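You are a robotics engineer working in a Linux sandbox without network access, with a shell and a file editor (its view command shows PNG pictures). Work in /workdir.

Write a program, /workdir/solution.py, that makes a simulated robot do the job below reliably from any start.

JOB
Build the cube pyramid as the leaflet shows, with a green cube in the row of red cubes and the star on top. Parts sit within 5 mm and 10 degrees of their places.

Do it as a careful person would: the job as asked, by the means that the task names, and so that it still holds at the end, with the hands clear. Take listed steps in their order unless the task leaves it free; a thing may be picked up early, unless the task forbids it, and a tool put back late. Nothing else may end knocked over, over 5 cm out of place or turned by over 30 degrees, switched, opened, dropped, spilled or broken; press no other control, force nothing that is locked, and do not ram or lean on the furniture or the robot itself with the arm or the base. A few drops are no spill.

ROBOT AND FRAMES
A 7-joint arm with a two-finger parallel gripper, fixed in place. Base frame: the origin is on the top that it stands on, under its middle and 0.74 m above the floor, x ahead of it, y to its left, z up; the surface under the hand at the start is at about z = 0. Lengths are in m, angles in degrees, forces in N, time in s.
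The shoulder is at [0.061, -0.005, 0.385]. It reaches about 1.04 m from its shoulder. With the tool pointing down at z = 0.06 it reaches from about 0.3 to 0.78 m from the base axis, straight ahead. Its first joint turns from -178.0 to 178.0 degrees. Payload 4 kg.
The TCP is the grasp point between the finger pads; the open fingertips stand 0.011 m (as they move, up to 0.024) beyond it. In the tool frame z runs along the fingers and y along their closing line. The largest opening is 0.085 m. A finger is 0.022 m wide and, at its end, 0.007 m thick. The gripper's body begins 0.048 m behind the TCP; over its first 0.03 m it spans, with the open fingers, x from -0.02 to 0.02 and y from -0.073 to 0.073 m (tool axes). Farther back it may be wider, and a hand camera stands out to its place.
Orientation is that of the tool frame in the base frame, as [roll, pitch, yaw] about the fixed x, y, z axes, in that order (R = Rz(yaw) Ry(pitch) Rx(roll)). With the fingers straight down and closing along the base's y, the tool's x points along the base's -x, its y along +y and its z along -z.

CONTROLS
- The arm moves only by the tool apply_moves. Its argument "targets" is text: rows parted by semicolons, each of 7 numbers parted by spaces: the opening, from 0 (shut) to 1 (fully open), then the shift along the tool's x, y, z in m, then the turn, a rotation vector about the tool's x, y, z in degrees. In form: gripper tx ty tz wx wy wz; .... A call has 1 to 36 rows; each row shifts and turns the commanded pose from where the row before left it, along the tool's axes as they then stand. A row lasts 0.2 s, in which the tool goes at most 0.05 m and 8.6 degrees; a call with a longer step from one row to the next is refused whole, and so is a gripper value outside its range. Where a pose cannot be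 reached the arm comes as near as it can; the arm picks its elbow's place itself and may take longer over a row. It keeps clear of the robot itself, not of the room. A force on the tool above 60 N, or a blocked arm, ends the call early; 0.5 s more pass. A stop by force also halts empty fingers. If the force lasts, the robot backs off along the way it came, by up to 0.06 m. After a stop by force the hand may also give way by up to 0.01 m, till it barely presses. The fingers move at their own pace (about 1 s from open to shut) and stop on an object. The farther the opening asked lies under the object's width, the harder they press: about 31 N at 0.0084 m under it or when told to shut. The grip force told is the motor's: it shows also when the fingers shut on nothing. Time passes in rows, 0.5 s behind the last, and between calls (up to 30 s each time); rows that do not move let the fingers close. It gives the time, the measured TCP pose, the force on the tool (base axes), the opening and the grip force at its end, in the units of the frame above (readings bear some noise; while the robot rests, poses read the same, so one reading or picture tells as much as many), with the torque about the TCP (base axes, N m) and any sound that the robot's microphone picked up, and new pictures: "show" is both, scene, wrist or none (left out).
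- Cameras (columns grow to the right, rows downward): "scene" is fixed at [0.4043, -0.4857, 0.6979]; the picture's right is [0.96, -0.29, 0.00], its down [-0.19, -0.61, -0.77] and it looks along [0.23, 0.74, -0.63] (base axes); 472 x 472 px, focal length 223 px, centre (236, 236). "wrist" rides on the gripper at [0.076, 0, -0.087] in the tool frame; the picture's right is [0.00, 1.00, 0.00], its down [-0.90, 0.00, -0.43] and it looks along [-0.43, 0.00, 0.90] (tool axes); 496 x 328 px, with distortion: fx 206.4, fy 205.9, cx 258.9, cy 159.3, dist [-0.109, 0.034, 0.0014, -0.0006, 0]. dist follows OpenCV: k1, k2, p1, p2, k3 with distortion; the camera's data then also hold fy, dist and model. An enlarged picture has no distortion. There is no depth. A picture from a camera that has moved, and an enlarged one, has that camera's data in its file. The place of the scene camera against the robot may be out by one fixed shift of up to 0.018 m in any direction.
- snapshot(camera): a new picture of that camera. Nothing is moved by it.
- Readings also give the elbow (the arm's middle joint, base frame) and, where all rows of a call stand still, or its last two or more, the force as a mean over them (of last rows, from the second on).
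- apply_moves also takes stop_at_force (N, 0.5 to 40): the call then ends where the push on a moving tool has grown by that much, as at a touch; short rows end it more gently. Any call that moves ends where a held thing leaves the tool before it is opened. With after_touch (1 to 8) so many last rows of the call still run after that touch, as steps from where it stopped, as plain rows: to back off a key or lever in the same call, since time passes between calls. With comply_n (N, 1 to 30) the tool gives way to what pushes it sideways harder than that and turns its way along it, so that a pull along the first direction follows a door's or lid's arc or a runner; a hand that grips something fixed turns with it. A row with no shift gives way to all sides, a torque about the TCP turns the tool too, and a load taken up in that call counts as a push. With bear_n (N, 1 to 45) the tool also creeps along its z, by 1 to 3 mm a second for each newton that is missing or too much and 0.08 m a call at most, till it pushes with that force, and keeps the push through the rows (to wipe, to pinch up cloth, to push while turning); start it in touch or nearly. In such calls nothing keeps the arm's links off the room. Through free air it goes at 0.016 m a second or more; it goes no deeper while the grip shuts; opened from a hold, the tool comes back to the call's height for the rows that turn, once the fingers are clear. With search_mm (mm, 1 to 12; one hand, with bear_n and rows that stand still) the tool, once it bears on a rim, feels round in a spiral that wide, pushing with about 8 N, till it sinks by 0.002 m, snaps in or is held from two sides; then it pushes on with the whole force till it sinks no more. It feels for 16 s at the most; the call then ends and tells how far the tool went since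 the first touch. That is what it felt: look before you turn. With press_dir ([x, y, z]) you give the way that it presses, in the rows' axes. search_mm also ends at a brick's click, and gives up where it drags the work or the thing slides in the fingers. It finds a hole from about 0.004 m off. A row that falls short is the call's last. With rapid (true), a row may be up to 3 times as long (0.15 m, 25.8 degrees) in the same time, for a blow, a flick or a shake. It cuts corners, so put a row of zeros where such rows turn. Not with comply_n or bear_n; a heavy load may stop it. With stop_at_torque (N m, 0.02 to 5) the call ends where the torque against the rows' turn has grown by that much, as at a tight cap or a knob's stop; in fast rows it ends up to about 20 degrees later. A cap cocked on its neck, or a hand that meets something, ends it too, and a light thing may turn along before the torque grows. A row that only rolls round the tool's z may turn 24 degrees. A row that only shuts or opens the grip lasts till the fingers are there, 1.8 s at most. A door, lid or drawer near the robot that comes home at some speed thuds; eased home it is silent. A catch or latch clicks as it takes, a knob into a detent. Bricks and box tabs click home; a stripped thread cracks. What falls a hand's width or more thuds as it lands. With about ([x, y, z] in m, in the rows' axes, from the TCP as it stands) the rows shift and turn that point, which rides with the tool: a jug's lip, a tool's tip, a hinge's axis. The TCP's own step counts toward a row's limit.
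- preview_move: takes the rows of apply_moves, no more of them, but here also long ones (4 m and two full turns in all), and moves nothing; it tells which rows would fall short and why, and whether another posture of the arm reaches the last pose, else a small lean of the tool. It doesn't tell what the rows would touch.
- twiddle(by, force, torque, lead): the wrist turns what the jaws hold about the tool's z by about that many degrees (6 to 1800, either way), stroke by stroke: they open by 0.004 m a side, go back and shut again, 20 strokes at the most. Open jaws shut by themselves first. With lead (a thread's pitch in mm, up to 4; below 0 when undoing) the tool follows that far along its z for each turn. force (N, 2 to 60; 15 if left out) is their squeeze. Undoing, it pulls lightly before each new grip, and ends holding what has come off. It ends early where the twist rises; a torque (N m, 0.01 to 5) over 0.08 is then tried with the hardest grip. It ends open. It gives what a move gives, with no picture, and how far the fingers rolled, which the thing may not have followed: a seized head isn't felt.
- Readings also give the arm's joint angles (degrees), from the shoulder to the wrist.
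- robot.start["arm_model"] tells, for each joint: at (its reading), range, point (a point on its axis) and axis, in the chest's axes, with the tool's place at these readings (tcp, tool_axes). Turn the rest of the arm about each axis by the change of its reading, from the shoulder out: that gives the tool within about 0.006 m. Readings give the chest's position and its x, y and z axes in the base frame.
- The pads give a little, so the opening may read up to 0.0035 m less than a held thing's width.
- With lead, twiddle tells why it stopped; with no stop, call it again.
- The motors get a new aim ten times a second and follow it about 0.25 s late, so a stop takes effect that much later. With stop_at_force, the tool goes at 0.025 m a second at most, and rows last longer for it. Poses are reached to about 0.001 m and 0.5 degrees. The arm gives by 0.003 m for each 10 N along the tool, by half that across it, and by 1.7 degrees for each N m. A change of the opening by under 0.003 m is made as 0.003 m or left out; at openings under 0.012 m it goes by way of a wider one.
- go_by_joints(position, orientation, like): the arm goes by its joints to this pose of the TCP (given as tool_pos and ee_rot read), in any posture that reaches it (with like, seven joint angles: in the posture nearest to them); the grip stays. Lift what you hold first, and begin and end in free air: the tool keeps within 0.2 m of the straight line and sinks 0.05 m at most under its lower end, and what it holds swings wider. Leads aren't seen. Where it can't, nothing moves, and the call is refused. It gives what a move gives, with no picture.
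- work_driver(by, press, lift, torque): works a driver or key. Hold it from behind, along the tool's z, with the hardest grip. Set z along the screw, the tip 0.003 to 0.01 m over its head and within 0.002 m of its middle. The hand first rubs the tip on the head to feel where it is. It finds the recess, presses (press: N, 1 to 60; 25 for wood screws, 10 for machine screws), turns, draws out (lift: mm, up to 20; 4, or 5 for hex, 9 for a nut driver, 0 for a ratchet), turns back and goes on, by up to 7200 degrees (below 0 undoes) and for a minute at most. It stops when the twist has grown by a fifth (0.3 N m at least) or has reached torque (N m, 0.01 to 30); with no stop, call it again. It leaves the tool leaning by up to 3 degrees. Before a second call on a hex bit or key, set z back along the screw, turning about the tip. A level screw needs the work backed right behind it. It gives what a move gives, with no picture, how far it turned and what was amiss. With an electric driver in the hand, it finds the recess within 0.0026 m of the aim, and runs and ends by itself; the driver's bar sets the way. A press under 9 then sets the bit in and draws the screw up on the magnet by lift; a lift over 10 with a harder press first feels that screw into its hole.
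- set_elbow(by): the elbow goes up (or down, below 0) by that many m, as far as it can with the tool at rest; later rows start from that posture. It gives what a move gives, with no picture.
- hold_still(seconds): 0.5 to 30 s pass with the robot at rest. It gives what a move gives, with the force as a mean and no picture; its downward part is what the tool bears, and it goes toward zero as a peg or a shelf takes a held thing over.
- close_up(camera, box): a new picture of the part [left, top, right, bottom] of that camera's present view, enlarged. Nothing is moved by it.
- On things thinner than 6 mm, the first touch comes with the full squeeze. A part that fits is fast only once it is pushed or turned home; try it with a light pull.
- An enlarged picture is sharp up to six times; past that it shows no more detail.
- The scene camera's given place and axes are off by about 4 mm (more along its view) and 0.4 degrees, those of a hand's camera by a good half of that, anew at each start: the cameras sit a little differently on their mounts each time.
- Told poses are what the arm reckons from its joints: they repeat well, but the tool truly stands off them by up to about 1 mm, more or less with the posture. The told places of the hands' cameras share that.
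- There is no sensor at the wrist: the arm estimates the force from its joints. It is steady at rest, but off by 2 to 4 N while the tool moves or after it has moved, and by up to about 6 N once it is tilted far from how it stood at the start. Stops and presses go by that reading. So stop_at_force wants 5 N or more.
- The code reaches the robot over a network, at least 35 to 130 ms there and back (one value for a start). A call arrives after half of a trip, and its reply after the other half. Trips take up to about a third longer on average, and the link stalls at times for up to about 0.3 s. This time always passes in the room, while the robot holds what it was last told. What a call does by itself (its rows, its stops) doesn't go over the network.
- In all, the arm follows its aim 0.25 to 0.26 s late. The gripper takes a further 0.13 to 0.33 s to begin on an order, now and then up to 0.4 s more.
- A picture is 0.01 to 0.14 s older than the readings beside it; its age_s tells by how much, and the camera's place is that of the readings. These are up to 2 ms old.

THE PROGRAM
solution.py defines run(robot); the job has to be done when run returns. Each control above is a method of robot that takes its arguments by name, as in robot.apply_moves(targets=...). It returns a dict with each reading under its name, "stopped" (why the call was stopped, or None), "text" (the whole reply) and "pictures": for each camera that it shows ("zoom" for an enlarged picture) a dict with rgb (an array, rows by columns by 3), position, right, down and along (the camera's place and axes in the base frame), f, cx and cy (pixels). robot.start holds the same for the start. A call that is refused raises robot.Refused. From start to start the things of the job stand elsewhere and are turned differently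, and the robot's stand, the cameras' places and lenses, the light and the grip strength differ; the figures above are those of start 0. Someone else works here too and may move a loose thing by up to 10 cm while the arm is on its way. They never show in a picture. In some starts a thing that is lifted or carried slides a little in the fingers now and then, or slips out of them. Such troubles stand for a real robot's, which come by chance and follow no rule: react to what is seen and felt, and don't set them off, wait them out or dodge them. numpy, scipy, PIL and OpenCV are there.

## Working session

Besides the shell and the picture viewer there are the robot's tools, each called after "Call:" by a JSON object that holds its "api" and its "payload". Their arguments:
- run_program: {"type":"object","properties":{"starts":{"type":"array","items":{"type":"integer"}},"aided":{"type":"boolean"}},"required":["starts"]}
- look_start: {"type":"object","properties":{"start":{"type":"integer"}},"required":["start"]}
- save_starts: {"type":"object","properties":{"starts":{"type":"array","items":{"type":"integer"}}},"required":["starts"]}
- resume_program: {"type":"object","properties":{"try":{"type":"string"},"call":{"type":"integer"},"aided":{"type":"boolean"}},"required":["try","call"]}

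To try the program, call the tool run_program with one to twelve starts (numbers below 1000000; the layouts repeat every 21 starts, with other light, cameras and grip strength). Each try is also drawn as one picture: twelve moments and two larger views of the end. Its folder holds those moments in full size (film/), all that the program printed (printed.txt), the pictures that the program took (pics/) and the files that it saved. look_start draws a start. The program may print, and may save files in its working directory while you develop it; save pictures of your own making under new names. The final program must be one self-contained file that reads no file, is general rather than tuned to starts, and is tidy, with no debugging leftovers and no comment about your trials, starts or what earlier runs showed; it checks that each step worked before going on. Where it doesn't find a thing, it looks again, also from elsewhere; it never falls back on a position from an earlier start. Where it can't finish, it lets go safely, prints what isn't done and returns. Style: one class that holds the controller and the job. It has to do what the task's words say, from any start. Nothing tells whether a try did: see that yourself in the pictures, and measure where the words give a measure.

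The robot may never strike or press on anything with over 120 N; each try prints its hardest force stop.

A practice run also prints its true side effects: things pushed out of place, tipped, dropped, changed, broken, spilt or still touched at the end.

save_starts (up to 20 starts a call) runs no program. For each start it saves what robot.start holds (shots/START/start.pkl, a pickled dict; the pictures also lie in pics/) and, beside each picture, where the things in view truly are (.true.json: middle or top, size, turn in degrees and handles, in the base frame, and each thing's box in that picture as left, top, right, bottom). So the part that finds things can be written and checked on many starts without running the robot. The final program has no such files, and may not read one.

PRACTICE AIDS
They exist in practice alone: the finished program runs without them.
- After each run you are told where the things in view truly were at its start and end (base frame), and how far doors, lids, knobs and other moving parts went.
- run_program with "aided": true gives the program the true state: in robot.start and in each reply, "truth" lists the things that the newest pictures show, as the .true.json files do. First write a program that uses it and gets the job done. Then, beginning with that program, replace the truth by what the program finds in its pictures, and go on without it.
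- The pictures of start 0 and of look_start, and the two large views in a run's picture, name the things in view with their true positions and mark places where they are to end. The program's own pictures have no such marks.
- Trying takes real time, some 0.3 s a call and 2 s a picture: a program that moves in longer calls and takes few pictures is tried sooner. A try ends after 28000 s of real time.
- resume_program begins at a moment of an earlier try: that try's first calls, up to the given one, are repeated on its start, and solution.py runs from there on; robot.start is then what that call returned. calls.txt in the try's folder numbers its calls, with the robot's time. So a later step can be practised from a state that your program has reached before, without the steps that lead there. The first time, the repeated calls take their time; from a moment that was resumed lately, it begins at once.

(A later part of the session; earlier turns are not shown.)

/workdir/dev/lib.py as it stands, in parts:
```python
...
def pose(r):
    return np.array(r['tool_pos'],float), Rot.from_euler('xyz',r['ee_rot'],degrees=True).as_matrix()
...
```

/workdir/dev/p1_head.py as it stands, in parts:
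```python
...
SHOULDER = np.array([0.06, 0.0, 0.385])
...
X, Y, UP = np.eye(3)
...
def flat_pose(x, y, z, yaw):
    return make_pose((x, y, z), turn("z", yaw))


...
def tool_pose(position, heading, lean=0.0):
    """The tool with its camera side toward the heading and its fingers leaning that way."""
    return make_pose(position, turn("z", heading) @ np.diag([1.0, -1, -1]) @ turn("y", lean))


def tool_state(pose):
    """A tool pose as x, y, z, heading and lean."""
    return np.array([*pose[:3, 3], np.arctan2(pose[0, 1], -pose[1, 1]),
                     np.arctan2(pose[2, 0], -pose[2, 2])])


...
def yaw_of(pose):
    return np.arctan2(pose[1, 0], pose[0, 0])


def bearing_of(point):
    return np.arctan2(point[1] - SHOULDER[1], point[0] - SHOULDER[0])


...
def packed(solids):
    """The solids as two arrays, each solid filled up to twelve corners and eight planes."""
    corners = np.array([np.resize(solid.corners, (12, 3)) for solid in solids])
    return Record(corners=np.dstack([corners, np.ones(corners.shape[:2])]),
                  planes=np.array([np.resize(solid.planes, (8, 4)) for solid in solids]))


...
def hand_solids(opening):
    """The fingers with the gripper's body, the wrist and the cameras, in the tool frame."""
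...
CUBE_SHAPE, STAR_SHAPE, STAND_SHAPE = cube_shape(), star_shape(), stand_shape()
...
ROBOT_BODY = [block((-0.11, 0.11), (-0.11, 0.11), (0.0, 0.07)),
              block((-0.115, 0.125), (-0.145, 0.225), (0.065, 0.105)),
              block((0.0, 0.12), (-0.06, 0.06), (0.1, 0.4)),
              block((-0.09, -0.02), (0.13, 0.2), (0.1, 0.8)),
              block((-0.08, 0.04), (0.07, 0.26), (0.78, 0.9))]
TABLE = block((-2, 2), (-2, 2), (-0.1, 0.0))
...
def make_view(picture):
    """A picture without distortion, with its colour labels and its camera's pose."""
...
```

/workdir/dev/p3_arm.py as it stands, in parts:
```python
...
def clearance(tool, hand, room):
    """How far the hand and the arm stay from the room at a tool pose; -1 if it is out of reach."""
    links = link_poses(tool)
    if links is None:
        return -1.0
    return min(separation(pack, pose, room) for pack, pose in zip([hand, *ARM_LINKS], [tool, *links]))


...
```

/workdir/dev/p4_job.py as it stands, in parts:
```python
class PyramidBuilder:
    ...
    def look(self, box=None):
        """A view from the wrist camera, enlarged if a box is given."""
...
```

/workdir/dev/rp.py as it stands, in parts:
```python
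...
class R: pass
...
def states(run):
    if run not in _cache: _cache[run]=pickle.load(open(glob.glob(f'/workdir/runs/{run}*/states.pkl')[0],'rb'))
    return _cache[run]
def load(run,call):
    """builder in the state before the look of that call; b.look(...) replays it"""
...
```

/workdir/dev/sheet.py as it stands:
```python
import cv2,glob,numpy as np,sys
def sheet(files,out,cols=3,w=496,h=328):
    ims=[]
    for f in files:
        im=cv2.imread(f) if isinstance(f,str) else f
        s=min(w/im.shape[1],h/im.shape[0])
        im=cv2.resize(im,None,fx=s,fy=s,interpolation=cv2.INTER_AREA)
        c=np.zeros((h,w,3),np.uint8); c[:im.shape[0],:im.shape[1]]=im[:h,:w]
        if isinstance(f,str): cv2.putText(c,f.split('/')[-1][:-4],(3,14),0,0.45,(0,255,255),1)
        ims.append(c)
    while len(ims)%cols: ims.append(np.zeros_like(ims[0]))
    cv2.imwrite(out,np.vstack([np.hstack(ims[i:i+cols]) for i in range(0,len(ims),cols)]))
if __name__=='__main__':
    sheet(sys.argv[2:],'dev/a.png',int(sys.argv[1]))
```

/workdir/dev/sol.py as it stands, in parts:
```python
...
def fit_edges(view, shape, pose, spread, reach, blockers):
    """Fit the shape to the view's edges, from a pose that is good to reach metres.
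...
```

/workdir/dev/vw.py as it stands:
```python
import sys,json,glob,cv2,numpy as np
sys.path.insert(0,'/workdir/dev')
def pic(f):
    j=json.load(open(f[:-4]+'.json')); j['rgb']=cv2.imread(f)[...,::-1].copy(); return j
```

```bash
cd /workdir/runs; for s in 3 4 5; do echo == $s; cat 014_start$s/log.txt | cut -c1-200 | head -14; done; echo == 6; grep -n -B12 -m1 TROUBLE 014_start6/log.txt | cut -c1-220; ls 014_start6
```

```text
== 3
[3 2s]  move 4  [490.5, 144.6, 330.2] [180.0, 0.0] err [-0.1, -0.7, 0.2] j [-10, 30, -44, 90, 22, 69, 142] w 85.3 f [-1.0, 1.0, -1.6]
[5 4s]  move 9  [403.3, 254.9, 419.6] [141.6, 8.7] err [0.1, 0.2, -0.4] j [4, 23, -40, 81, 6, 82, 99] w 85.3 f [-0.8, 0.6, 0.9]
[8 9s]  move 18  [403.1, 255.3, 420.3] [36.5, 8.6] err [-0.1, 0.6, 0.3] j [19, 12, -21, 92, 5, 68, -4] w 85.3 f [-1.1, 0.5, 1.6]
[11 13s]  move 18  [403.1, 255.0, 420.1] [-68.1, 8.5] err [-0.1, 0.3, 0.1] j [39, 19, -5, 82, 10, 83, -113] w 85.3 f [-1.1, 0.5, 0.9]
[12 13s] TROUBLE in travel there is no clear route
[13 16s]  move 5  [401.8, 258.5, 469.8] [-68.1, 8.5] err [0.1, 0.1, -0.3] j [39, 18, -5, 74, 9, 92, -112] w 85.3 f [-2.1, -0.1, -0.3]
[16 17s]  move 3  [401.8, 258.5, 469.7] [-68.1, 8.5] err [0.0, 0.1, -0.2] j [39, 18, -5, 74, 9, 92, -112] w 85.3 f [-2.1, 0.1, -0.4]
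[18 19s]  move 6  [408.1, 248.0, 420.3] [-69.6, 8.9] err [0.1, -0.2, 0.3] j [38, 18, -4, 82, 10, 83, -113] w 85.3 f [-1.8, 0.5, 1.5]
[21 24s]  move 18  [407.9, 248.4, 420.0] [35.4, 8.6] err [-0.1, 0.2, 0.0] j [19, 11, -20, 92, 5, 68, -4] w 85.3 f [-0.7, 1.8, 2.1]
[24 28s]  move 18  [408.6, 248.5, 420.0] [140.3, 8.6] err [0.6, 0.3, 0.0] j [4, 23, -39, 81, 6, 82, 99] w 85.3 f [0.2, 0.6, 1.1]
[27 32s]  move 11  [450.4, 211.0, 160.7] [140.7, 17.1] err [-1.0, -0.3, -0.1] j [-3, 48, -34, 97, 12, 50, 109] w 85.3 f [-1.2, 1.2, 0.0]
[28 32s]   rim 0.94 219 mount [-0.5, 0.6, -0.1] [-0.4, -0.9, -0.1] stand [405.9, 252.8] 0.12
[30 37s]  move 18  [400.6, 249.1, 174.8] [35.4, -5.7] err [0.3, 0.4, 1.0] j [42, 36, 9, 104, -7, 46, 6] w 85.3 f [-1.4, 0.3, 0.3]
[31 37s]   rim 0.87 201 mount [-0.1, 3.3, 1.1] [-3.2, -0.6, -0.4] stand [409.2, 251.0] 0.07
== 4
[3 2s]  move 3  [226.2, 370.9, 329.9] [180.0, 0.0] err [0.1, -0.1, -0.1] j [62, 18, -6, 100, 2, 62, 112] w 85.1 f [0.4, 0.8, 0.3]
[3 2s] TROUBLE in travel there is no clear route
[6 4s]  move 3  [226.2, 370.8, 329.8] [180.0, 0.0] err [0.0, -0.1, -0.2] j [62, 18, -6, 100, 2, 62, 112] w 85.1 f [0.5, 0.8, 0.2]
[6 4s] TROUBLE in travel there is no clear route
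[9 6s]  move 3  [226.2, 370.8, 329.8] [180.0, 0.0] err [0.0, -0.1, -0.2] j [62, 18, -6, 100, 2, 62, 112] w 85.1 f [0.5, 0.8, 0.2]
[9 6s] TROUBLE in travel there is no clear route
[12 8s]  move 3  [226.2, 370.9, 329.8] [180.0, 0.0] err [0.0, 0.1, -0.2] j [62, 18, -6, 100, 2, 62, 112] w 85.1 f [0.5, 0.8, 0.3]
[12 8s] TROUBLE in travel there is no clear route
[15 10s]  move 3  [226.2, 370.9, 329.8] [180.0, 0.0] err [0.0, 0.0, -0.2] j [62, 18, -6, 100, 2, 62, 112] w 85.1 f [0.4, 0.8, 0.2]
[15 10s] TROUBLE in travel there is no clear route
[18 12s]  move 3  [226.3, 370.8, 330.9] [180.0, 0.0] err [0.1, -0.1, 0.9] j [62, 18, -6, 100, 2, 63, 112] w 85.1 f [0.4, 1.0, 0.0]
[18 12s] TROUBLE in travel there is no clear route
[21 14s]  move 3  [226.3, 370.8, 330.8] [180.0, 0.0] err [0.0, -0.0, 0.3] j [62, 18, -6, 100, 2, 63, 112] w 85.1 f [0.3, 1.1, 0.0]
[21 14s] TROUBLE in travel there is no clear route
== 5
[3 1s]  move 3  [226.9, 385.6, 329.9] [-179.8, 0.0] err [0.3, -0.4, -0.1] j [62, 20, -6, 97, 2, 63, 112] w 85.1 f [-0.7, 0.3, 2.6]
[3 1s] TROUBLE in travel there is no clear route
[6 3s]  move 3  [226.9, 385.6, 329.9] [-179.8, 0.0] err [0.1, -0.2, -0.1] j [62, 20, -6, 97, 2, 63, 112] w 85.1 f [-0.7, 0.5, 2.6]
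[6 3s] TROUBLE in travel there is no clear route
[9 5s]  move 3  [226.9, 385.6, 329.9] [-179.8, 0.0] err [0.0, -0.1, -0.1] j [62, 20, -6, 97, 2, 63, 112] w 85.1 f [-0.7, 0.4, 2.6]
[9 5s] TROUBLE in travel there is no clear route
[12 7s]  move 3  [226.9, 385.6, 329.9] [-179.8, 0.0] err [0.0, -0.0, -0.1] j [62, 20, -6, 97, 2, 63, 112] w 85.1 f [-0.7, 0.4, 2.6]
[12 7s] TROUBLE in travel there is no clear route
[15 9s]  move 3  [226.9, 385.6, 329.9] [-179.8, 0.0] err [0.0, -0.0, -0.1] j [62, 20, -6, 97, 2, 63, 112] w 85.1 f [-0.7, 0.4, 2.5]
[15 9s] TROUBLE in travel there is no clear route
[18 11s]  move 3  [226.9, 385.6, 329.9] [-179.8, 0.0] err [0.0, -0.0, -0.1] j [62, 20, -6, 97, 2, 63, 112] w 85.1 f [-0.7, 0.5, 2.5]
[18 11s] TROUBLE in travel there is no clear route
[21 13s]  move 3  [226.6, 385.4, 330.8] [-179.8, 0.0] err [-0.3, -0.2, 0.8] j [62, 20, -6, 97, 2, 63, 112] w 85.1 f [-1.3, -0.6, 1.9]
[21 13s] TROUBLE in travel there is no clear route
== 6
98-[108 149s]  move 2 F [483.8, 199.4, 68.4] [0.0, 0.0] err [0.1, -0.2, 1.7] j [5, 56, -32, 101, 46, 37, -64] w 36.0 f [-3.2, 0.4, 5.4]
99-[108 149s]   lower ok to -1.0 at [0.0, -0.5, 0.5] in stand [73.9, -0.5, 54.5] f [-3.2, 0.4, 5.4] [0.01, -0.27, 0.07]
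100-[109 150s]  move 1  [483.9, 199.5, 66.3] [0.0, 0.0] err [0.2, -0.1, -0.4] j [5, 56, -32, 101, 46, 37, -64] w 50.0 f [-0.8, 0.4, 0.8]
101-[110 152s]  move 6  [484.4, 199.7, 144.5] [-0.0, -0.2] err [0.7, -0.0, -0.2] j [2, 48, -38, 100, 39, 46, -58] w 50.0 f [-0.1, 0.3, -0.7]
102-[111 152s]   RELEASED seen [73.6, -0.4, 54.0] 0.4 tilt 0.0 span 0.19 filled 3
103-[111 152s] PICK red@[206.2, 190.4, 18.0] yaw 75.4 tilt 0.0 for red cube 4 of row 1
104-[113 156s]  move 14  [207.5, 194.5, 111.4] [75.5, -4.9] err [0.2, -0.5, -0.1] j [24, 44, -43, 139, 70, 32, -52] w 56.0 f [1.4, 0.4, -0.9]
105-[115 157s]  move 3  [207.6, 194.5, 111.4] [75.5, -4.9] err [-0.1, -0.6, -0.1] j [24, 44, -43, 139, 70, 32, -52] w 56.0 f [1.3, 0.3, -1.0]
106-[116 161s]  move 16 F [206.3, 191.5, 32.5] [75.0, -5.1] err [-0.5, -0.3, -1.0] j [30, 58, -34, 139, 102, 31, -81] w 56.0 f [-2.1, 2.0, -0.6]
107-[117 163s]  move 1  [206.3, 191.4, 32.6] [75.0, -5.1] err [-0.5, -0.4, -0.9] j [30, 58, -34, 139, 102, 31, -81] w 36.0 f [-0.5, 1.2, -0.2]
108-[118 164s]  move 6  [207.6, 194.2, 111.4] [75.0, -5.0] err [-0.1, -0.9, -0.1] j [24, 43, -42, 139, 69, 31, -52] w 36.0 f [-4.0, 1.3, 0.5]
109-[118 164s] PLACE red cube 4 of row 1
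110:[118 164s] TROUBLE in travel there is no clear route
calls.txt
film
film.png
log.txt
pics
printed.txt
solution.py
states.pkl
```

```bash
cd /workdir/dev; python3 rp.py 014_start1 1.6 15 18 21 31 33 35; ls ../shots/1 ../shots/1/pics; cat ../shots/1/pics/*wrist*.true.json | head -c 1500; grep final ../runs/014_start1/log.txt
```

```text
../shots/1:
pics
start.pkl

../shots/1/pics:
000_scene.json
000_scene.png
000_scene.true.json
000_wrist.json
000_wrist.png
000_wrist.true.json
{"time_s": 0.0, "things": [{"name": "cube", "centre": [0.149, 0.509, 0.018], "size": [0.036, 0.036, 0.036], "yaw": -61.0, "tilt": 0, "foot_top_z": [0.0, 0.036]}, {"name": "cube", "centre": [0.217, 0.265, 0.018], "size": [0.036, 0.036, 0.036], "yaw": -31.0, "tilt": 0, "foot_top_z": [0.0, 0.036]}, {"name": "cube", "centre": [0.762, 0.324, 0.018], "size": [0.036, 0.036, 0.036], "yaw": -174.0, "tilt": 0, "foot_top_z": [0.0, 0.036], "box": [281, 205, 297, 227]}, {"name": "cube", "centre": [0.602, 0.16, 0.018], "size": [0.036, 0.036, 0.036], "yaw": 86.0, "tilt": 0, "foot_top_z": [0.0, 0.036], "box": [209, 149, 228, 171]}, {"name": "cube", "centre": [0.504, 0.15, 0.018], "size": [0.036, 0.036, 0.036], "yaw": 62.0, "tilt": 0, "foot_top_z": [0.0, 0.036], "box": [196, 103, 223, 130]}, {"name": "cube", "centre": [0.346, 0.362, 0.018], "size": [0.036, 0.036, 0.036], "yaw": -11.0, "tilt": 0, "foot_top_z": [0.0, 0.036], "box": [309, 12, 341, 42]}, {"name": "cube", "centre": [0.81, 0.211, 0.018], "size": [0.036, 0.036, 0.036], "yaw": 6.0, "tilt": 0, "foot_top_z": [0.0, 0.036], "box": [236, 220, 253, 240]}, {"name": "cube", "centre": [0.651, 0.371, 0.018], "size": [0.036, 0.036, 0.036], "yaw": 7.0, "tilt": 0, "foot_top_z": [0.0, 0.036], "box": [303, 167, 321, 190]}, {"name": "cube", "centre": [0.392, 0.154, 0.018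], "size": [0.036, 0.036, 0.036], "yaw": 90.0, "tilt": 0, "foot_top_z": [0.0, 0.036], "box": [192, 44, 219, 67]}, {"name": "cube", "centre": [0.521, 0.306, 0.018], "size": [0.036, 0.[619 650s]  final red@[216.7, 264.3, 18.0] yaw 60.2 tilt 0.0
[619 650s]  final red@[601.7, 159.3, 18.0] yaw -3.1 tilt 0.0
[619 650s]  final red@[687.8, 139.2, 18.0] yaw 65.2 tilt 0.0
[619 650s]  final green@[152.6, 271.6, 18.0] yaw 86.2 tilt 0.0
[619 650s]  final green@[345.0, 361.7, 18.0] yaw 79.0 tilt 0.0
[619 650s]  final green@[449.6, 338.9, 18.0] yaw -4.8 tilt 0.0
[619 650s]  final green@[653.6, 372.3, 18.0] yaw 9.8 tilt 0.0
[619 650s]  final green@[520.8, 303.9, 18.0] yaw 0.0 tilt 0.0
[619 650s]  final green@[391.9, 152.6, 18.0] yaw -0.2 tilt 0.0
[619 650s]  final green@[408.5, 91.1, 18.0] yaw 78.9 tilt 0.0
[619 650s]  final blue@[266.6, 418.8, 18.0] yaw 22.0 tilt 0.0
[619 650s]  final yellow*@[623.0, 243.1, 31.5] yaw 144.3 tilt 0.0
[619 650s]  final yellow@[812.9, 212.1, 18.0] yaw 7.1 tilt 0.0
[619 650s]  final red@[147.5, 506.6, 18.0] yaw 29.0 tilt 0.0
[619 650s]  final green@[759.5, 324.4, 18.0] yaw 6.1 tilt 0.0
[619 650s]  final red@[505.8, 124.2, 18.0] yaw 16.4 tilt 0.0
```

View /workdir/dev/a.png

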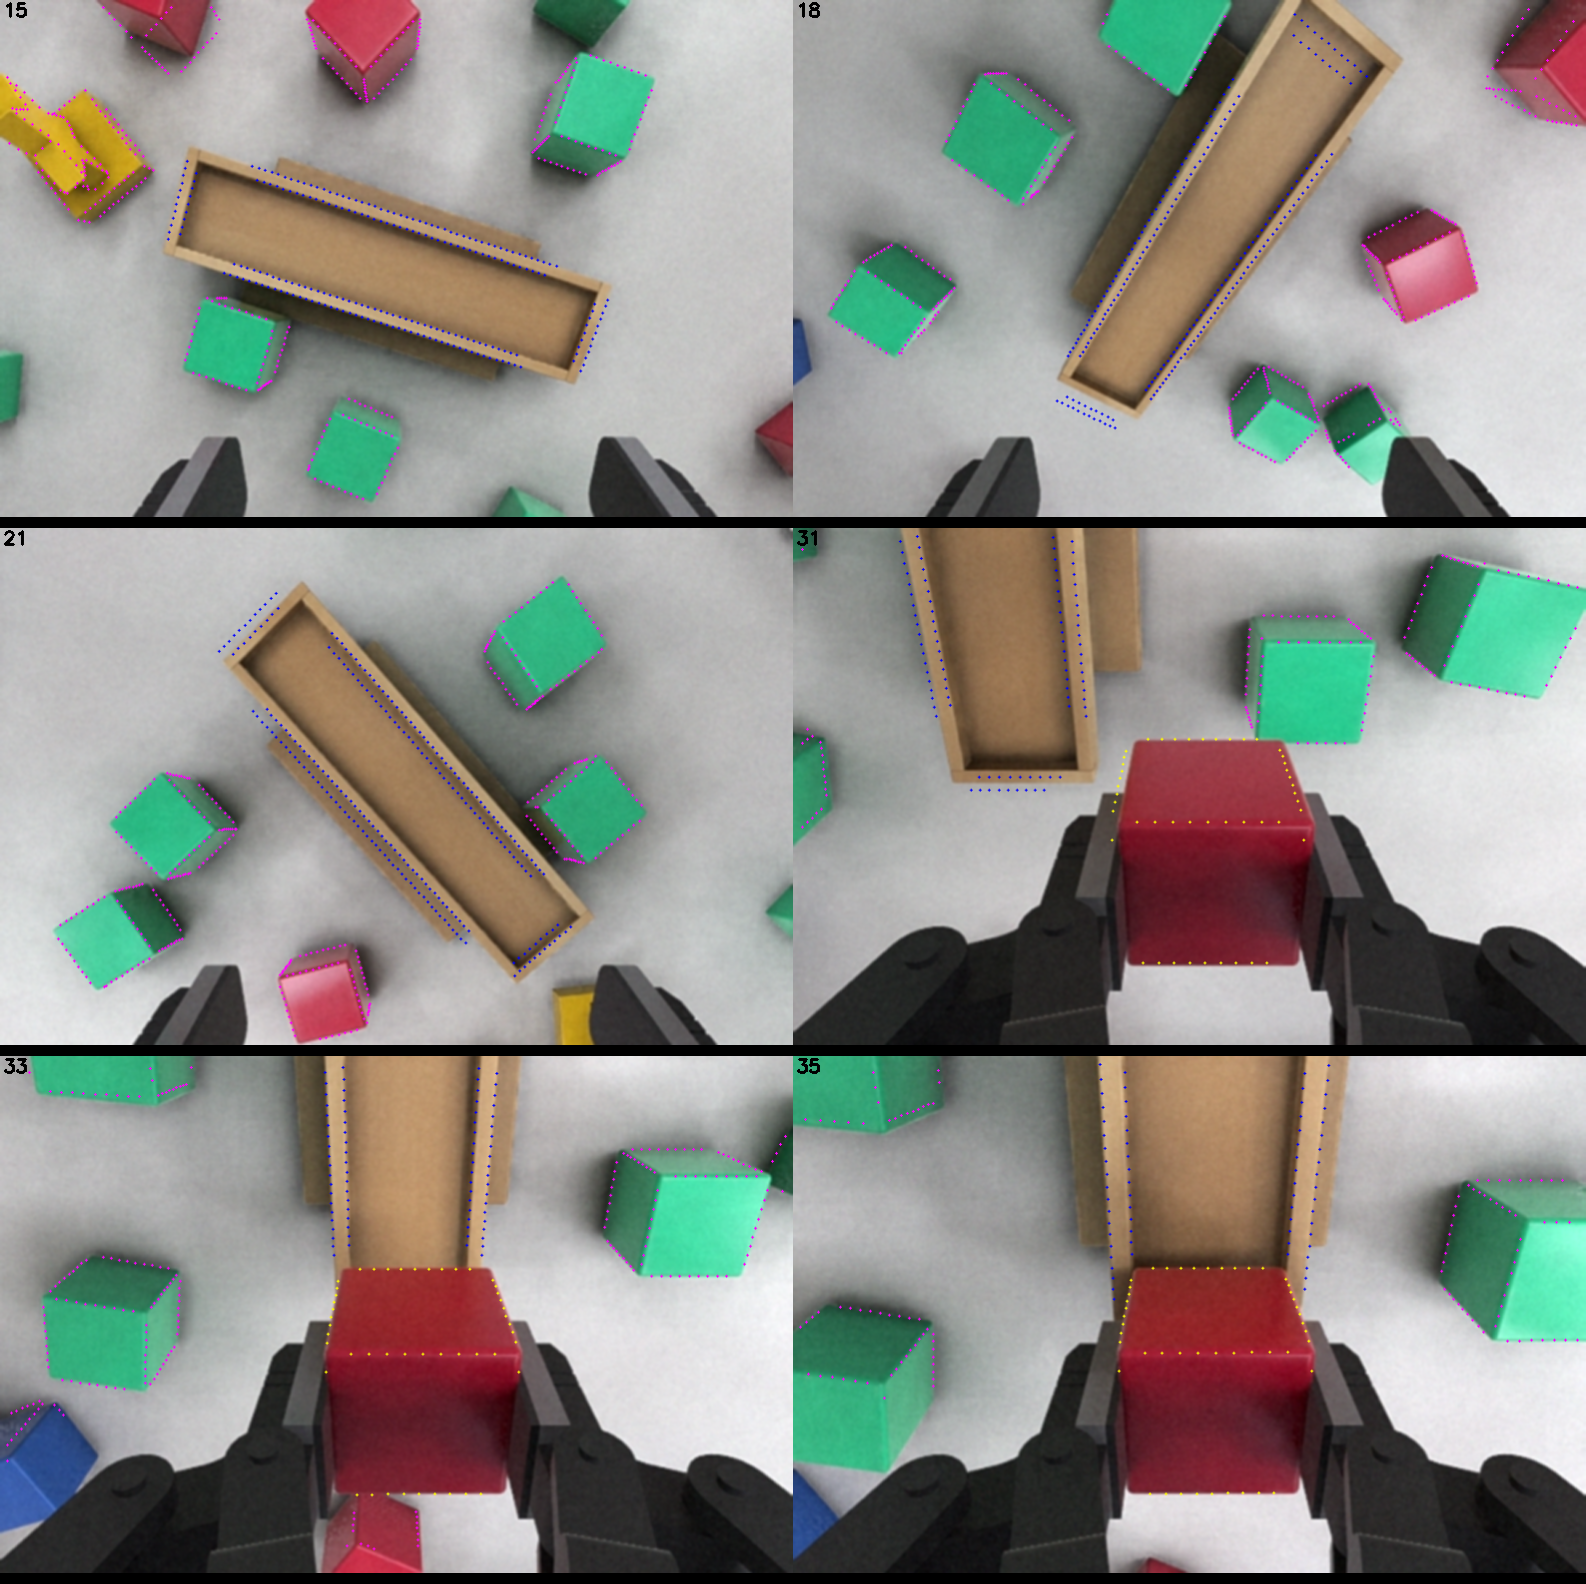

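```bash
cd /workdir/dev; cat > t20.py <<'E'
from rp import *
import sys
for run in sys.argv[1:]:
    sts=states(run)
    print(run)
    m0=sts[0]['mount']; print(' mount0',(m0[:3,3]*1e3).round(1), Rotation.from_matrix(m0[:3,:3]).as_euler('xyz',True).round(2))
    cal=[s for s in sts if s['leaflet'] is not None and not s['parts'] and not s['held']][:3]
    for s in cal:
        b=load(run,s['call']); b.mount=m0; v=b.look([1,1,1,1])
        st0=cal[0]['stand']
        fits=[fit_edges(v,STAND_SHAPE,st0@flat_pose(x,y,0,0),(0.003,0.003,0.002,0.002,0.002,0.03),0.003,[]) for x in np.arange(-.02,.021,.004) for y in np.arange(-.012,.0121,.003)]
        fits.sort(key=lambda f:-f.share)
        print('  ',s['call'],np.degrees(tool_state(b.tool)[3:]).round(),'prior',(st0[:2,3]*1e3).round(1),[( round(f.share,3),(f.pose[:3,3]*1e3).round(1).tolist()) for f in (fits[0],fits[3],fits[8])])
E
python3 t20.py 014_start1 014_start2 014_start6 013_start0; python3 - <<'E'
import json,glob,numpy as np,pickle
from scipy.spatial.transform import Rotation as R
for s in range(0,12):
    st=pickle.load(open(f'/workdir/shots/{s}/start.pkl','rb'))
    w=st['pictures']['wrist']; Rt=R.from_euler('xyz',st['ee_rot'],True).as_matrix()
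    print(s,(Rt.T@(np.array(w['position'])-st['tool_pos'])*1e3).round(1), (Rt.T@np.array(w['along'])).round(3),(Rt.T@np.array(w['right'])).round(3), w['f'],w['cx'],w['cy'])
E
```

```text
014_start1
 mount0 [ 76.    0.7 -87.2] [-2.553e+01  6.000e-02  9.000e+01]
   15 [-72.  17.] prior [453.  246.2] [(np.float64(0.991), [453.6, 246.1, 0.3]), (np.float64(0.914), [448.7, 246.1, 0.3]), (np.float64(0.836), [472.9, 246.1, -0.1])]
   18 [33. -6.] prior [453.  246.2] [(np.float64(0.974), [464.9, 244.9, -0.3]), (np.float64(0.964), [469.8, 244.9, -0.1]), (np.float64(0.823), [456.8, 244.8, -0.6])]
   21 [138.  17.] prior [453.  246.2] [(np.float64(1.0), [463.3, 255.7, 0.5]), (np.float64(0.927), [458.4, 255.7, 0.3]), (np.float64(0.886), [473.2, 255.7, -0.0])]
014_start2
 mount0 [ 76.4   0.6 -87. ] [-2.551e+01 -3.000e-02  9.002e+01]
   15 [-124.   17.] prior [ 401.2 -113.6] [(np.float64(1.0), [397.7, -113.8, -3.3]), (np.float64(1.0), [397.7, -113.8, -3.3]), (np.float64(0.888), [403.1, -119.1, -3.4])]
   18 [-19.  -6.] prior [ 401.2 -113.6] [(np.float64(1.0), [394.7, -110.8, -1.9]), (np.float64(0.944), [398.3, -114.3, -1.8]), (np.float64(0.917), [402.5, -118.2, -0.7])]
   21 [86. 17.] prior [ 401.2 -113.6] [(np.float64(0.996), [394.0, -113.6, -3.3]), (np.float64(0.996), [394.0, -113.6, -3.3]), (np.float64(0.873), [412.5, -132.1, -3.9])]
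014_start6
 mount0 [ 75.1  -0.4 -87.1] [-2.555e+01  8.000e-02  9.001e+01]
   15 [-76.  17.] prior [410.5 204.2] [(np.float64(1.0), [409.2, 202.9, -2.5]), (np.float64(1.0), [409.2, 202.9, -2.5]), (np.float64(0.879), [416.8, 202.9, -2.5])]
   18 [30. -6.] prior [410.5 204.2] [(np.float64(0.905), [407.3, 198.4, -1.1]), (np.float64(0.866), [412.3, 198.4, -1.0]), (np.float64(0.793), [425.5, 198.4, -0.8])]
   21 [134.  17.] prior [410.5 204.2] [(np.float64(0.991), [412.2, 198.0, -2.7]), (np.float64(0.991), [412.2, 198.0, -2.7]), (np.float64(0.892), [405.0, 198.0, -3.0])]
013_start0
 mount0 [ 76.7   0.2 -87.3] [-2.539e+01 -3.000e-02  9.007e+01]
   15 [-91.  17.] prior [462. 100.] [(np.float64(1.0), [460.8, 99.5, 1.4]), (np.float64(0.922), [455.8, 99.5, 1.3]), (np.float64(0.862), [471.1, 99.4, 1.0])]
   18 [14. -6.] prior [462. 100.] [(np.float64(1.0), [463.1, 102.1, 0.8]), (np.float64(1.0), [468.3, 102.1, 1.1]), (np.float64(0.953), [477.4, 102.0, 1.6])]
   21 [119.  17.] prior [462. 100.] [(np.float64(1.0), [460.1, 102.8, 2.7]), (np.float64(0.922), [465.1, 102.8, 2.6]), (np.float64(0.832), [479.9, 102.7, 2.0])]
0 [ 76.7   0.2 -87.3] [-0.429 -0.001  0.904] [-0.001  1.     0.001] 206.4 258.9 159.3
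1 [ 76.    0.7 -87.2] [-0.431  0.001  0.902] [ 0.     1.    -0.001] 206.4 258.9 159.3
2 [ 76.4   0.6 -87. ] [-0.431 -0.001  0.902] [-0.     1.     0.001] 206.4 258.9 159.3
3 [ 76.2  -0.4 -86.9] [-0.43   0.001  0.903] [ 0.001  1.    -0.   ] 206.4 258.9 159.3
4 [ 74.8   0.6 -87.1] [-0.429 -0.001  0.903] [-0.001  1.     0.001] 206.4 258.9 159.3
5 [ 76.5   0.4 -86.8] [-0.43  -0.001  0.903] [-0.  1.  0.] 206.4 258.9 159.3
6 [ 75.1  -0.4 -87.1] [-0.431  0.001  0.902] [-0.     1.    -0.002] 206.4 258.9 159.3
7 [ 76.3  -0.5 -87. ] [-0.431 -0.001  0.902] [-0.     1.     0.001] 206.4 258.9 159.3
8 [ 75.  -0. -87.] [-0.43  -0.001  0.903] [0.    1.    0.001] 206.4 258.9 159.3
9 [ 74.8  -0.4 -87.2] [-0.431 -0.001  0.902] [-0.001  1.     0.001] 206.4 258.9 159.3
10 [ 76.7  -0.4 -87.3] [-0.43   0.001  0.903] [-0.     1.    -0.001] 206.4 258.9 159.3
11 [ 75.4   0.7 -87.1] [-0.431 -0.001  0.902] [-0.001  1.    -0.   ] 206.4 258.9 159.3
```

```bash
cd /workdir/dev; cat > t21.py <<'E'
from rp import *
import pickle
for s in range(21):
    st=pickle.load(open(f'/workdir/shots/{s}/start.pkl','rb'))
    vs=[make_view(st['pictures'][k]) for k in ('scene','wrist')]
    share,stand=max(map(spot_stand,vs),key=lambda m:m[0])
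    b=bearing_of(stand[:3,3]); r=np.linalg.norm((stand[:3,3]-SHOULDER)[:2])
    hand=packed(hand_solids(.085)); room=packed([TABLE,*ROBOT_BODY])
    print(s,round(share,2),(stand[:2,3]*1e3).round(),round(np.degrees(yaw_of(stand))),'r',round(r,2),'b',round(np.degrees(b)),st['tool_pos'],st['joint angles'][6],[round(clearance(tool_pose(stand[:3,3]+.42*UP,b+np.radians(q),.15),hand,room),3) for q in (105,0,-105)])
E
python3 t21.py; cd ../runs; grep -n -B6 -A12 -m1 "JAM" 014_start2/log.txt | cut -c1-230
```

```text
0 0.9 [458. 100.] 0 r 0.41 b 14 [0.4043, 0.1978, 0.2694] 135.7 [np.float64(0.049), np.float64(0.023), np.float64(0.023)]
1 0.88 [458. 257.] 0 r 0.47 b 33 [0.4801, 0.2542, 0.3397] 137.0 [np.float64(0.028), np.float64(0.02), np.float64(0.017)]
2 0.92 [ 396. -115.] 135 r 0.36 b -19 [0.5085, 0.192, 0.3578] 141.0 [np.float64(0.064), np.float64(0.009), np.float64(0.049)]
3 0.92 [403. 255.] 0 r 0.43 b 37 [0.4906, 0.1453, 0.3016] 140.2 [np.float64(0.02), np.float64(0.018), np.float64(0.015)]
4 0.85 [406. 252.] 177 r 0.43 b 36 [0.2261, 0.371, 0.3274] 112.4 [np.float64(0.021), np.float64(0.018), np.float64(0.015)]
5 0.86 [370. 247.] 0 r 0.4 b 39 [0.2266, 0.386, 0.3185] 111.7 [np.float64(0.02), np.float64(0.017), np.float64(0.014)]
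6 0.9 [415. 200.] 0 r 0.41 b 29 [0.4303, 0.3238, 0.2567] 133.9 [np.float64(0.022), np.float64(0.021), np.float64(0.019)]
7 0.85 [515. 273.] 0 r 0.53 b 31 [0.2912, 0.4587, 0.3013] 112.9 [np.float64(0.09), np.float64(0.02), np.float64(0.058)]
8 0.93 [464. 253.] 45 r 0.48 b 32 [0.5406, 0.1565, 0.2574] 139.9 [np.float64(0.034), np.float64(0.02), np.float64(0.018)]
9 0.88 [400. 270.] 3 r 0.43 b 39 [0.2198, 0.441, 0.3255] 108.4 [np.float64(0.02), np.float64(0.017), np.float64(0.014)]
10 0.86 [252. 465.] 45 r 0.5 b 68 [0.1132, 0.4422, 0.3168] 95.3 [np.float64(-0.0), np.float64(-0.005), np.float64(-0.01)]
11 0.91 [522. 175.] 45 r 0.49 b 21 [0.4985, -0.2154, 0.3041] -141.0 [np.float64(0.093), np.float64(0.023), np.float64(0.054)]
12 0.9 [455. 251.] 0 r 0.47 b 32 [0.5395, -0.0802, 0.3022] -144.4 [np.float64(0.024), np.float64(0.02), np.float64(0.018)]
13 0.92 [449. 311.] 45 r 0.5 b 39 [0.5382, 0.0772, 0.3318] 143.9 [np.float64(0.03), np.float64(0.017), np.float64(0.014)]
14 0.86 [503.  57.] 0 r 0.45 b 7 [0.3422, 0.2737, 0.3277] 133.1 [np.float64(0.09), np.float64(0.03), np.float64(0.061)]
15 0.88 [425. 153.] 0 r 0.4 b 23 [0.5406, 0.0556, 0.2798] 139.1 [np.float64(0.023), np.float64(0.022), np.float64(0.021)]
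16 0.92 [ 394. -182.] 135 r 0.38 b -29 [0.4719, 0.1106, 0.3116] 137.2 [np.float64(0.082), np.float64(0.035), np.float64(0.079)]
17 0.85 [477. 267.] 45 r 0.5 b 33 [0.0957, 0.3637, 0.3002] 93.9 [np.float64(0.049), np.float64(0.02), np.float64(0.018)]
18 0.86 [510. 251.] 0 r 0.51 b 29 [0.4477, 0.2107, 0.3402] 137.4 [np.float64(0.081), np.float64(0.021), np.float64(0.046)]
19 0.94 [ 206. -405.] 90 r 0.43 b -70 [0.0809, -0.5373, 0.2669] -82.1 [np.float64(0.112), np.float64(0.098), np.float64(0.112)]
20 0.87 [517. 180.] 51 r 0.49 b 21 [0.4058, 0.3578, 0.2745] 130.0 [np.float64(0.088), np.float64(0.022), np.float64(0.049)]
113-[95 130s]  move 9 F [453.2, -169.8, 83.1] [-45.0, -15.7] err [-0.2, 0.4, -0.2] j [-43, 56, -26, 93, 21, 51, -36] w 36.0 f [-0.2, 0.6, -0.4]
114-[95 130s]   lower ok to 9.5 at [-0.3, 0.3, 9.3] in stand [71.5, -0.0, 63.3] f [-0.2, 0.6, -0.4] [-0.02, 0.03, -0.13]
115-[96 130s]   grip [1.3, 0.1, 19.2] change [0.7, -0.1, -1.2] [-0.  -0.2 -0. ] share 0.97 44 free [1.3, 0.0, 19.2] 0.1 SLID
116-[96 130s]   rim 0.98 45 mount [2.0, -0.1, -3.1] [-0.3, -3.5, -3.7] stand [399.3, -116.0] -45.09
117-[97 131s] STOPPED stopped in row 4: the force on the tool changed by as much as was asked; the commanded pose now lies on the row's line, as far along as the tool got [-0.4, 0.4, 0.4]
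118-[97 131s]  move 4 F [453.2, -170.3, 80.9] [-45.0, -15.7] err [-0.2, -0.1, 5.4] j [-42, 56, -26, 93, 21, 51, -36] w 36.0 f [-0.4, 0.4, 0.4]
119:[97 131s]   lower JAM to 2.5 at [0.2, -0.6, 8.1] in stand [72.5, -0.3, 62.1] f [-0.4, 0.4, 0.4] [-0.08, 0.12, 0.05]
120-[98 132s]  move 3  [453.0, -170.0, 81.9] [-45.0, -15.7] err [-0.4, 0.2, -0.4] j [-42, 56, -26, 93, 21, 51, -36] w 36.0 f [0.0, 0.4, -0.8]
121-[99 132s]   grip [1.2, 0.1, 19.4] change [-0.1, -0.0, 0.1] [-0.  -0.6 -0. ] share 0.93 38 free [1.1, 0.0, 19.5] 1.3 SLID
122-[99 132s]   rim 0.83 39 mount [2.0, -0.1, -3.1] [-0.0, -3.5, -3.7] stand [399.4, -116.3] -45.11
123-[100 134s]  move 3  [453.8, -169.2, 83.0] [-45.0, -15.2] err [0.3, 0.2, 0.5] j [-42, 56, -26, 94, 21, 50, -36] w 36.0 f [0.0, 0.4, -0.2]
124-[101 135s] STOPPED stopped in row 4: the force on the tool changed by as much as was asked; the commanded pose now lies on the row's line, as far along as the tool got [0.0, -0.2, 0.8]
125-[101 135s]  move 4 F [453.8, -169.9, 80.7] [-45.0, -15.1] err [0.1, -0.6, 5.4] j [-42, 56, -26, 94, 21, 50, -36] w 36.0 f [0.0, -0.2, 0.8]
126-[101 135s]   lower JAM to 2.5 at [0.3, -0.5, 7.7] in stand [72.5, 0.6, 61.7] f [0.0, -0.2, 0.8] [-0.16, 0.11, -0.19]
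127-[102 137s]  move 3  [453.9, -169.4, 82.8] [-45.0, -15.2] err [0.2, -0.1, 0.3] j [-42, 56, -26, 94, 21, 50, -36] w 36.0 f [0.8, 0.2, -0.4]
128-[103 137s]   grip [1.1, 0.1, 19.3] change [-0.1, 0.0, -0.0] [-0.   0.6  0. ] share 0.97 44 free [1.1, 0.0, 19.3] 0.1 SLID
129-[103 137s]   rim 0.8 37 mount [2.0, -0.1, -3.1] [0.1, -3.4, -3.7] stand [399.9, -116.5] -45.15
130-[104 138s]  move 3  [452.7, -170.3, 81.7] [-45.3, -16.0] err [-0.4, 0.6, -0.7] j [-42, 56, -26, 93, 20, 51, -36] w 36.0 f [0.5, -0.4, -0.4]
131-[105 139s]  move 3  [453.7, -171.0, 82.8] [-45.3, -16.0] err [0.6, -0.1, 0.4] j [-42, 56, -26, 93, 20, 51, -36] w 36.0 f [0.3, -0.3, -0.2]
```

```bash
cd /workdir/dev; python3 - <<'E'
import cv2,numpy as np
ims=[cv2.resize(cv2.imread(f'/workdir/shots/{s}/pics/000_scene.png'),(760,760),interpolation=cv2.INTER_CUBIC) for s in (10,17,4,19)]
cv2.imwrite('a.png',np.vstack([np.hstack(ims[:2]),np.hstack(ims[2:])]))
E
cd ../runs; sed -n 95,113p 014_start2/log.txt | cut -c1-230; ls 014_start2/film | head -20; cat 014_start2/printed.txt | head -20
```

```text
[79 107s]  move 2 F [373.3, -91.2, 68.4] [-45.2, -0.2] err [0.3, -0.3, 1.2] j [-21, 44, -6, 130, 31, 8, -59] w 36.0 f [-0.2, 0.8, 3.6]
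[79 107s]   lower ok to -1.0 at [0.2, -0.5, 0.0] in stand [-36.3, -0.2, 54.0] f [-0.2, 0.8, 3.6] [-0.37, 0.09, 0.08]
[80 108s]  move 1  [373.3, -91.0, 67.1] [-45.2, -0.2] err [0.3, -0.1, -0.1] j [-21, 44, -6, 130, 31, 8, -60] w 49.6 f [-0.2, 0.6, 0.1]
[81 110s]  move 6  [372.6, -90.8, 145.1] [-45.2, -0.2] err [-0.5, 0.3, -0.1] j [-30, 32, -18, 128, 25, 23, -54] w 49.6 f [1.0, 0.9, 0.7]
[82 110s]   RELEASED seen [-36.8, 0.1, 54.0] 0.1 tilt 0.0 span 0.2 filled 2
[82 110s] PICK red@[241.2, 66.6, 18.0] yaw 72.5 tilt 0.0 for red cube 5 of row 1
[84 113s]  move 9  [254.6, 61.7, 111.0] [-17.5, -14.7] err [-0.1, -0.6, -1.0] j [-11, 40, -25, 139, 28, 20, -56] w 55.6 f [1.9, -0.2, -0.5]
[86 114s]  move 3  [254.2, 61.8, 111.9] [-17.0, -15.2] err [-0.0, 0.7, -0.1] j [-12, 40, -26, 138, 27, 21, -55] w 55.6 f [0.8, -0.1, -0.9]
[87 118s]  move 16 F [245.0, 63.8, 33.1] [-16.6, -14.8] err [0.6, -0.3, -0.9] j [3, 54, -8, 140, 33, 0, -57] w 55.6 f [0.6, -0.1, 0.4]
[88 119s]  move 1  [245.0, 63.7, 33.3] [-16.5, -14.8] err [0.6, -0.4, -0.7] j [3, 54, -8, 140, 33, 0, -58] w 36.0 f [0.5, -0.2, 0.9]
[89 121s]  move 6  [254.5, 61.6, 111.4] [-16.5, -14.8] err [0.3, 0.5, -0.6] j [-12, 40, -27, 139, 30, 20, -57] w 36.0 f [0.9, -1.0, -1.0]
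[89 121s] PLACE red cube 5 of row 1
[91 125s]  move 17  [498.4, -130.7, 120.0] [-45.0, -15.2] err [0.5, 0.0, -0.3] j [-37, 54, -28, 88, 18, 57, -40] w 36.0 f [-0.5, 0.8, -1.1]
[92 125s]   grip [0.8, 0.1, 20.0] change [1.3, 0.1, 4.1] [ 0.1  1.  -0. ] share 1.0 45 free [0.8, 0.1, 20.0] 0.0 SLID
[92 125s]   rim 0.98 96 mount [2.0, -0.4, -3.1] [-1.3, -3.8, -3.6] stand [398.9, -116.1] -45.04
[93 127s]  move 5  [453.6, -170.2, 124.5] [-45.0, -15.6] err [0.5, 0.0, 0.0] j [-43, 52, -27, 93, 18, 56, -35] w 36.0 f [0.9, 1.6, -2.5]
[94 127s]   grip [0.6, 0.2, 20.4] change [-0.2, 0.1, 0.3] [ 0.  -0.1  0. ] share 0.97 44 free [0.6, 0.3, 20.4] 0.1 SLID
[94 127s]   rim 0.74 29 mount [2.0, -0.4, -3.1] [-1.3, -3.8, -3.4] stand [399.0, -115.9] -45.03
[95 130s]  move 9 F [453.2, -169.8, 83.1] [-45.0, -15.7] err [-0.2, 0.4, -0.2] j [-43, 56, -26, 93, 21, 51, -36] w 36.0 f [-0.2, 0.6, -0.4]
00_0s.png
01_35s.png
02_69s.png
03_105s.png
04_149s.png
05_207s.png
06_284s.png
07_391s.png
08_538s.png
09_630s.png
10_738s.png
11_849s.png
Setback: the red cube 5 of row 1 does not go into its place.
Setback: the red cube 5 of row 1 does not go into its place.
Setback: the red cube 5 of row 1 does not go into its place.
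Setback: the red cube 5 of row 1 does not go into its place.
Setback: the red cube 5 of row 1 does not go into its place.
Setback: the red cube 5 of row 1 does not go into its place.
Setback: the red cube 5 of row 1 does not go into its place.
Setback: the red cube 5 of row 1 does not go into its place.
Setback: the red cube 5 of row 1 does not go into its place.
Not done: red cube 5 of row 1, red cube 4 of row 1, green cube 3 of row 1, green cube 1 of row 2, yellow cube 2 of row 2, green cube 3 of row 2, green cube 4 of row 2, green cube 1 of row 3, green cube 2 of row 3, blue cube 3 of row 3, red cube 1 of row 4, green cube 2 of row 4, green cube 1 of row 5, star
```

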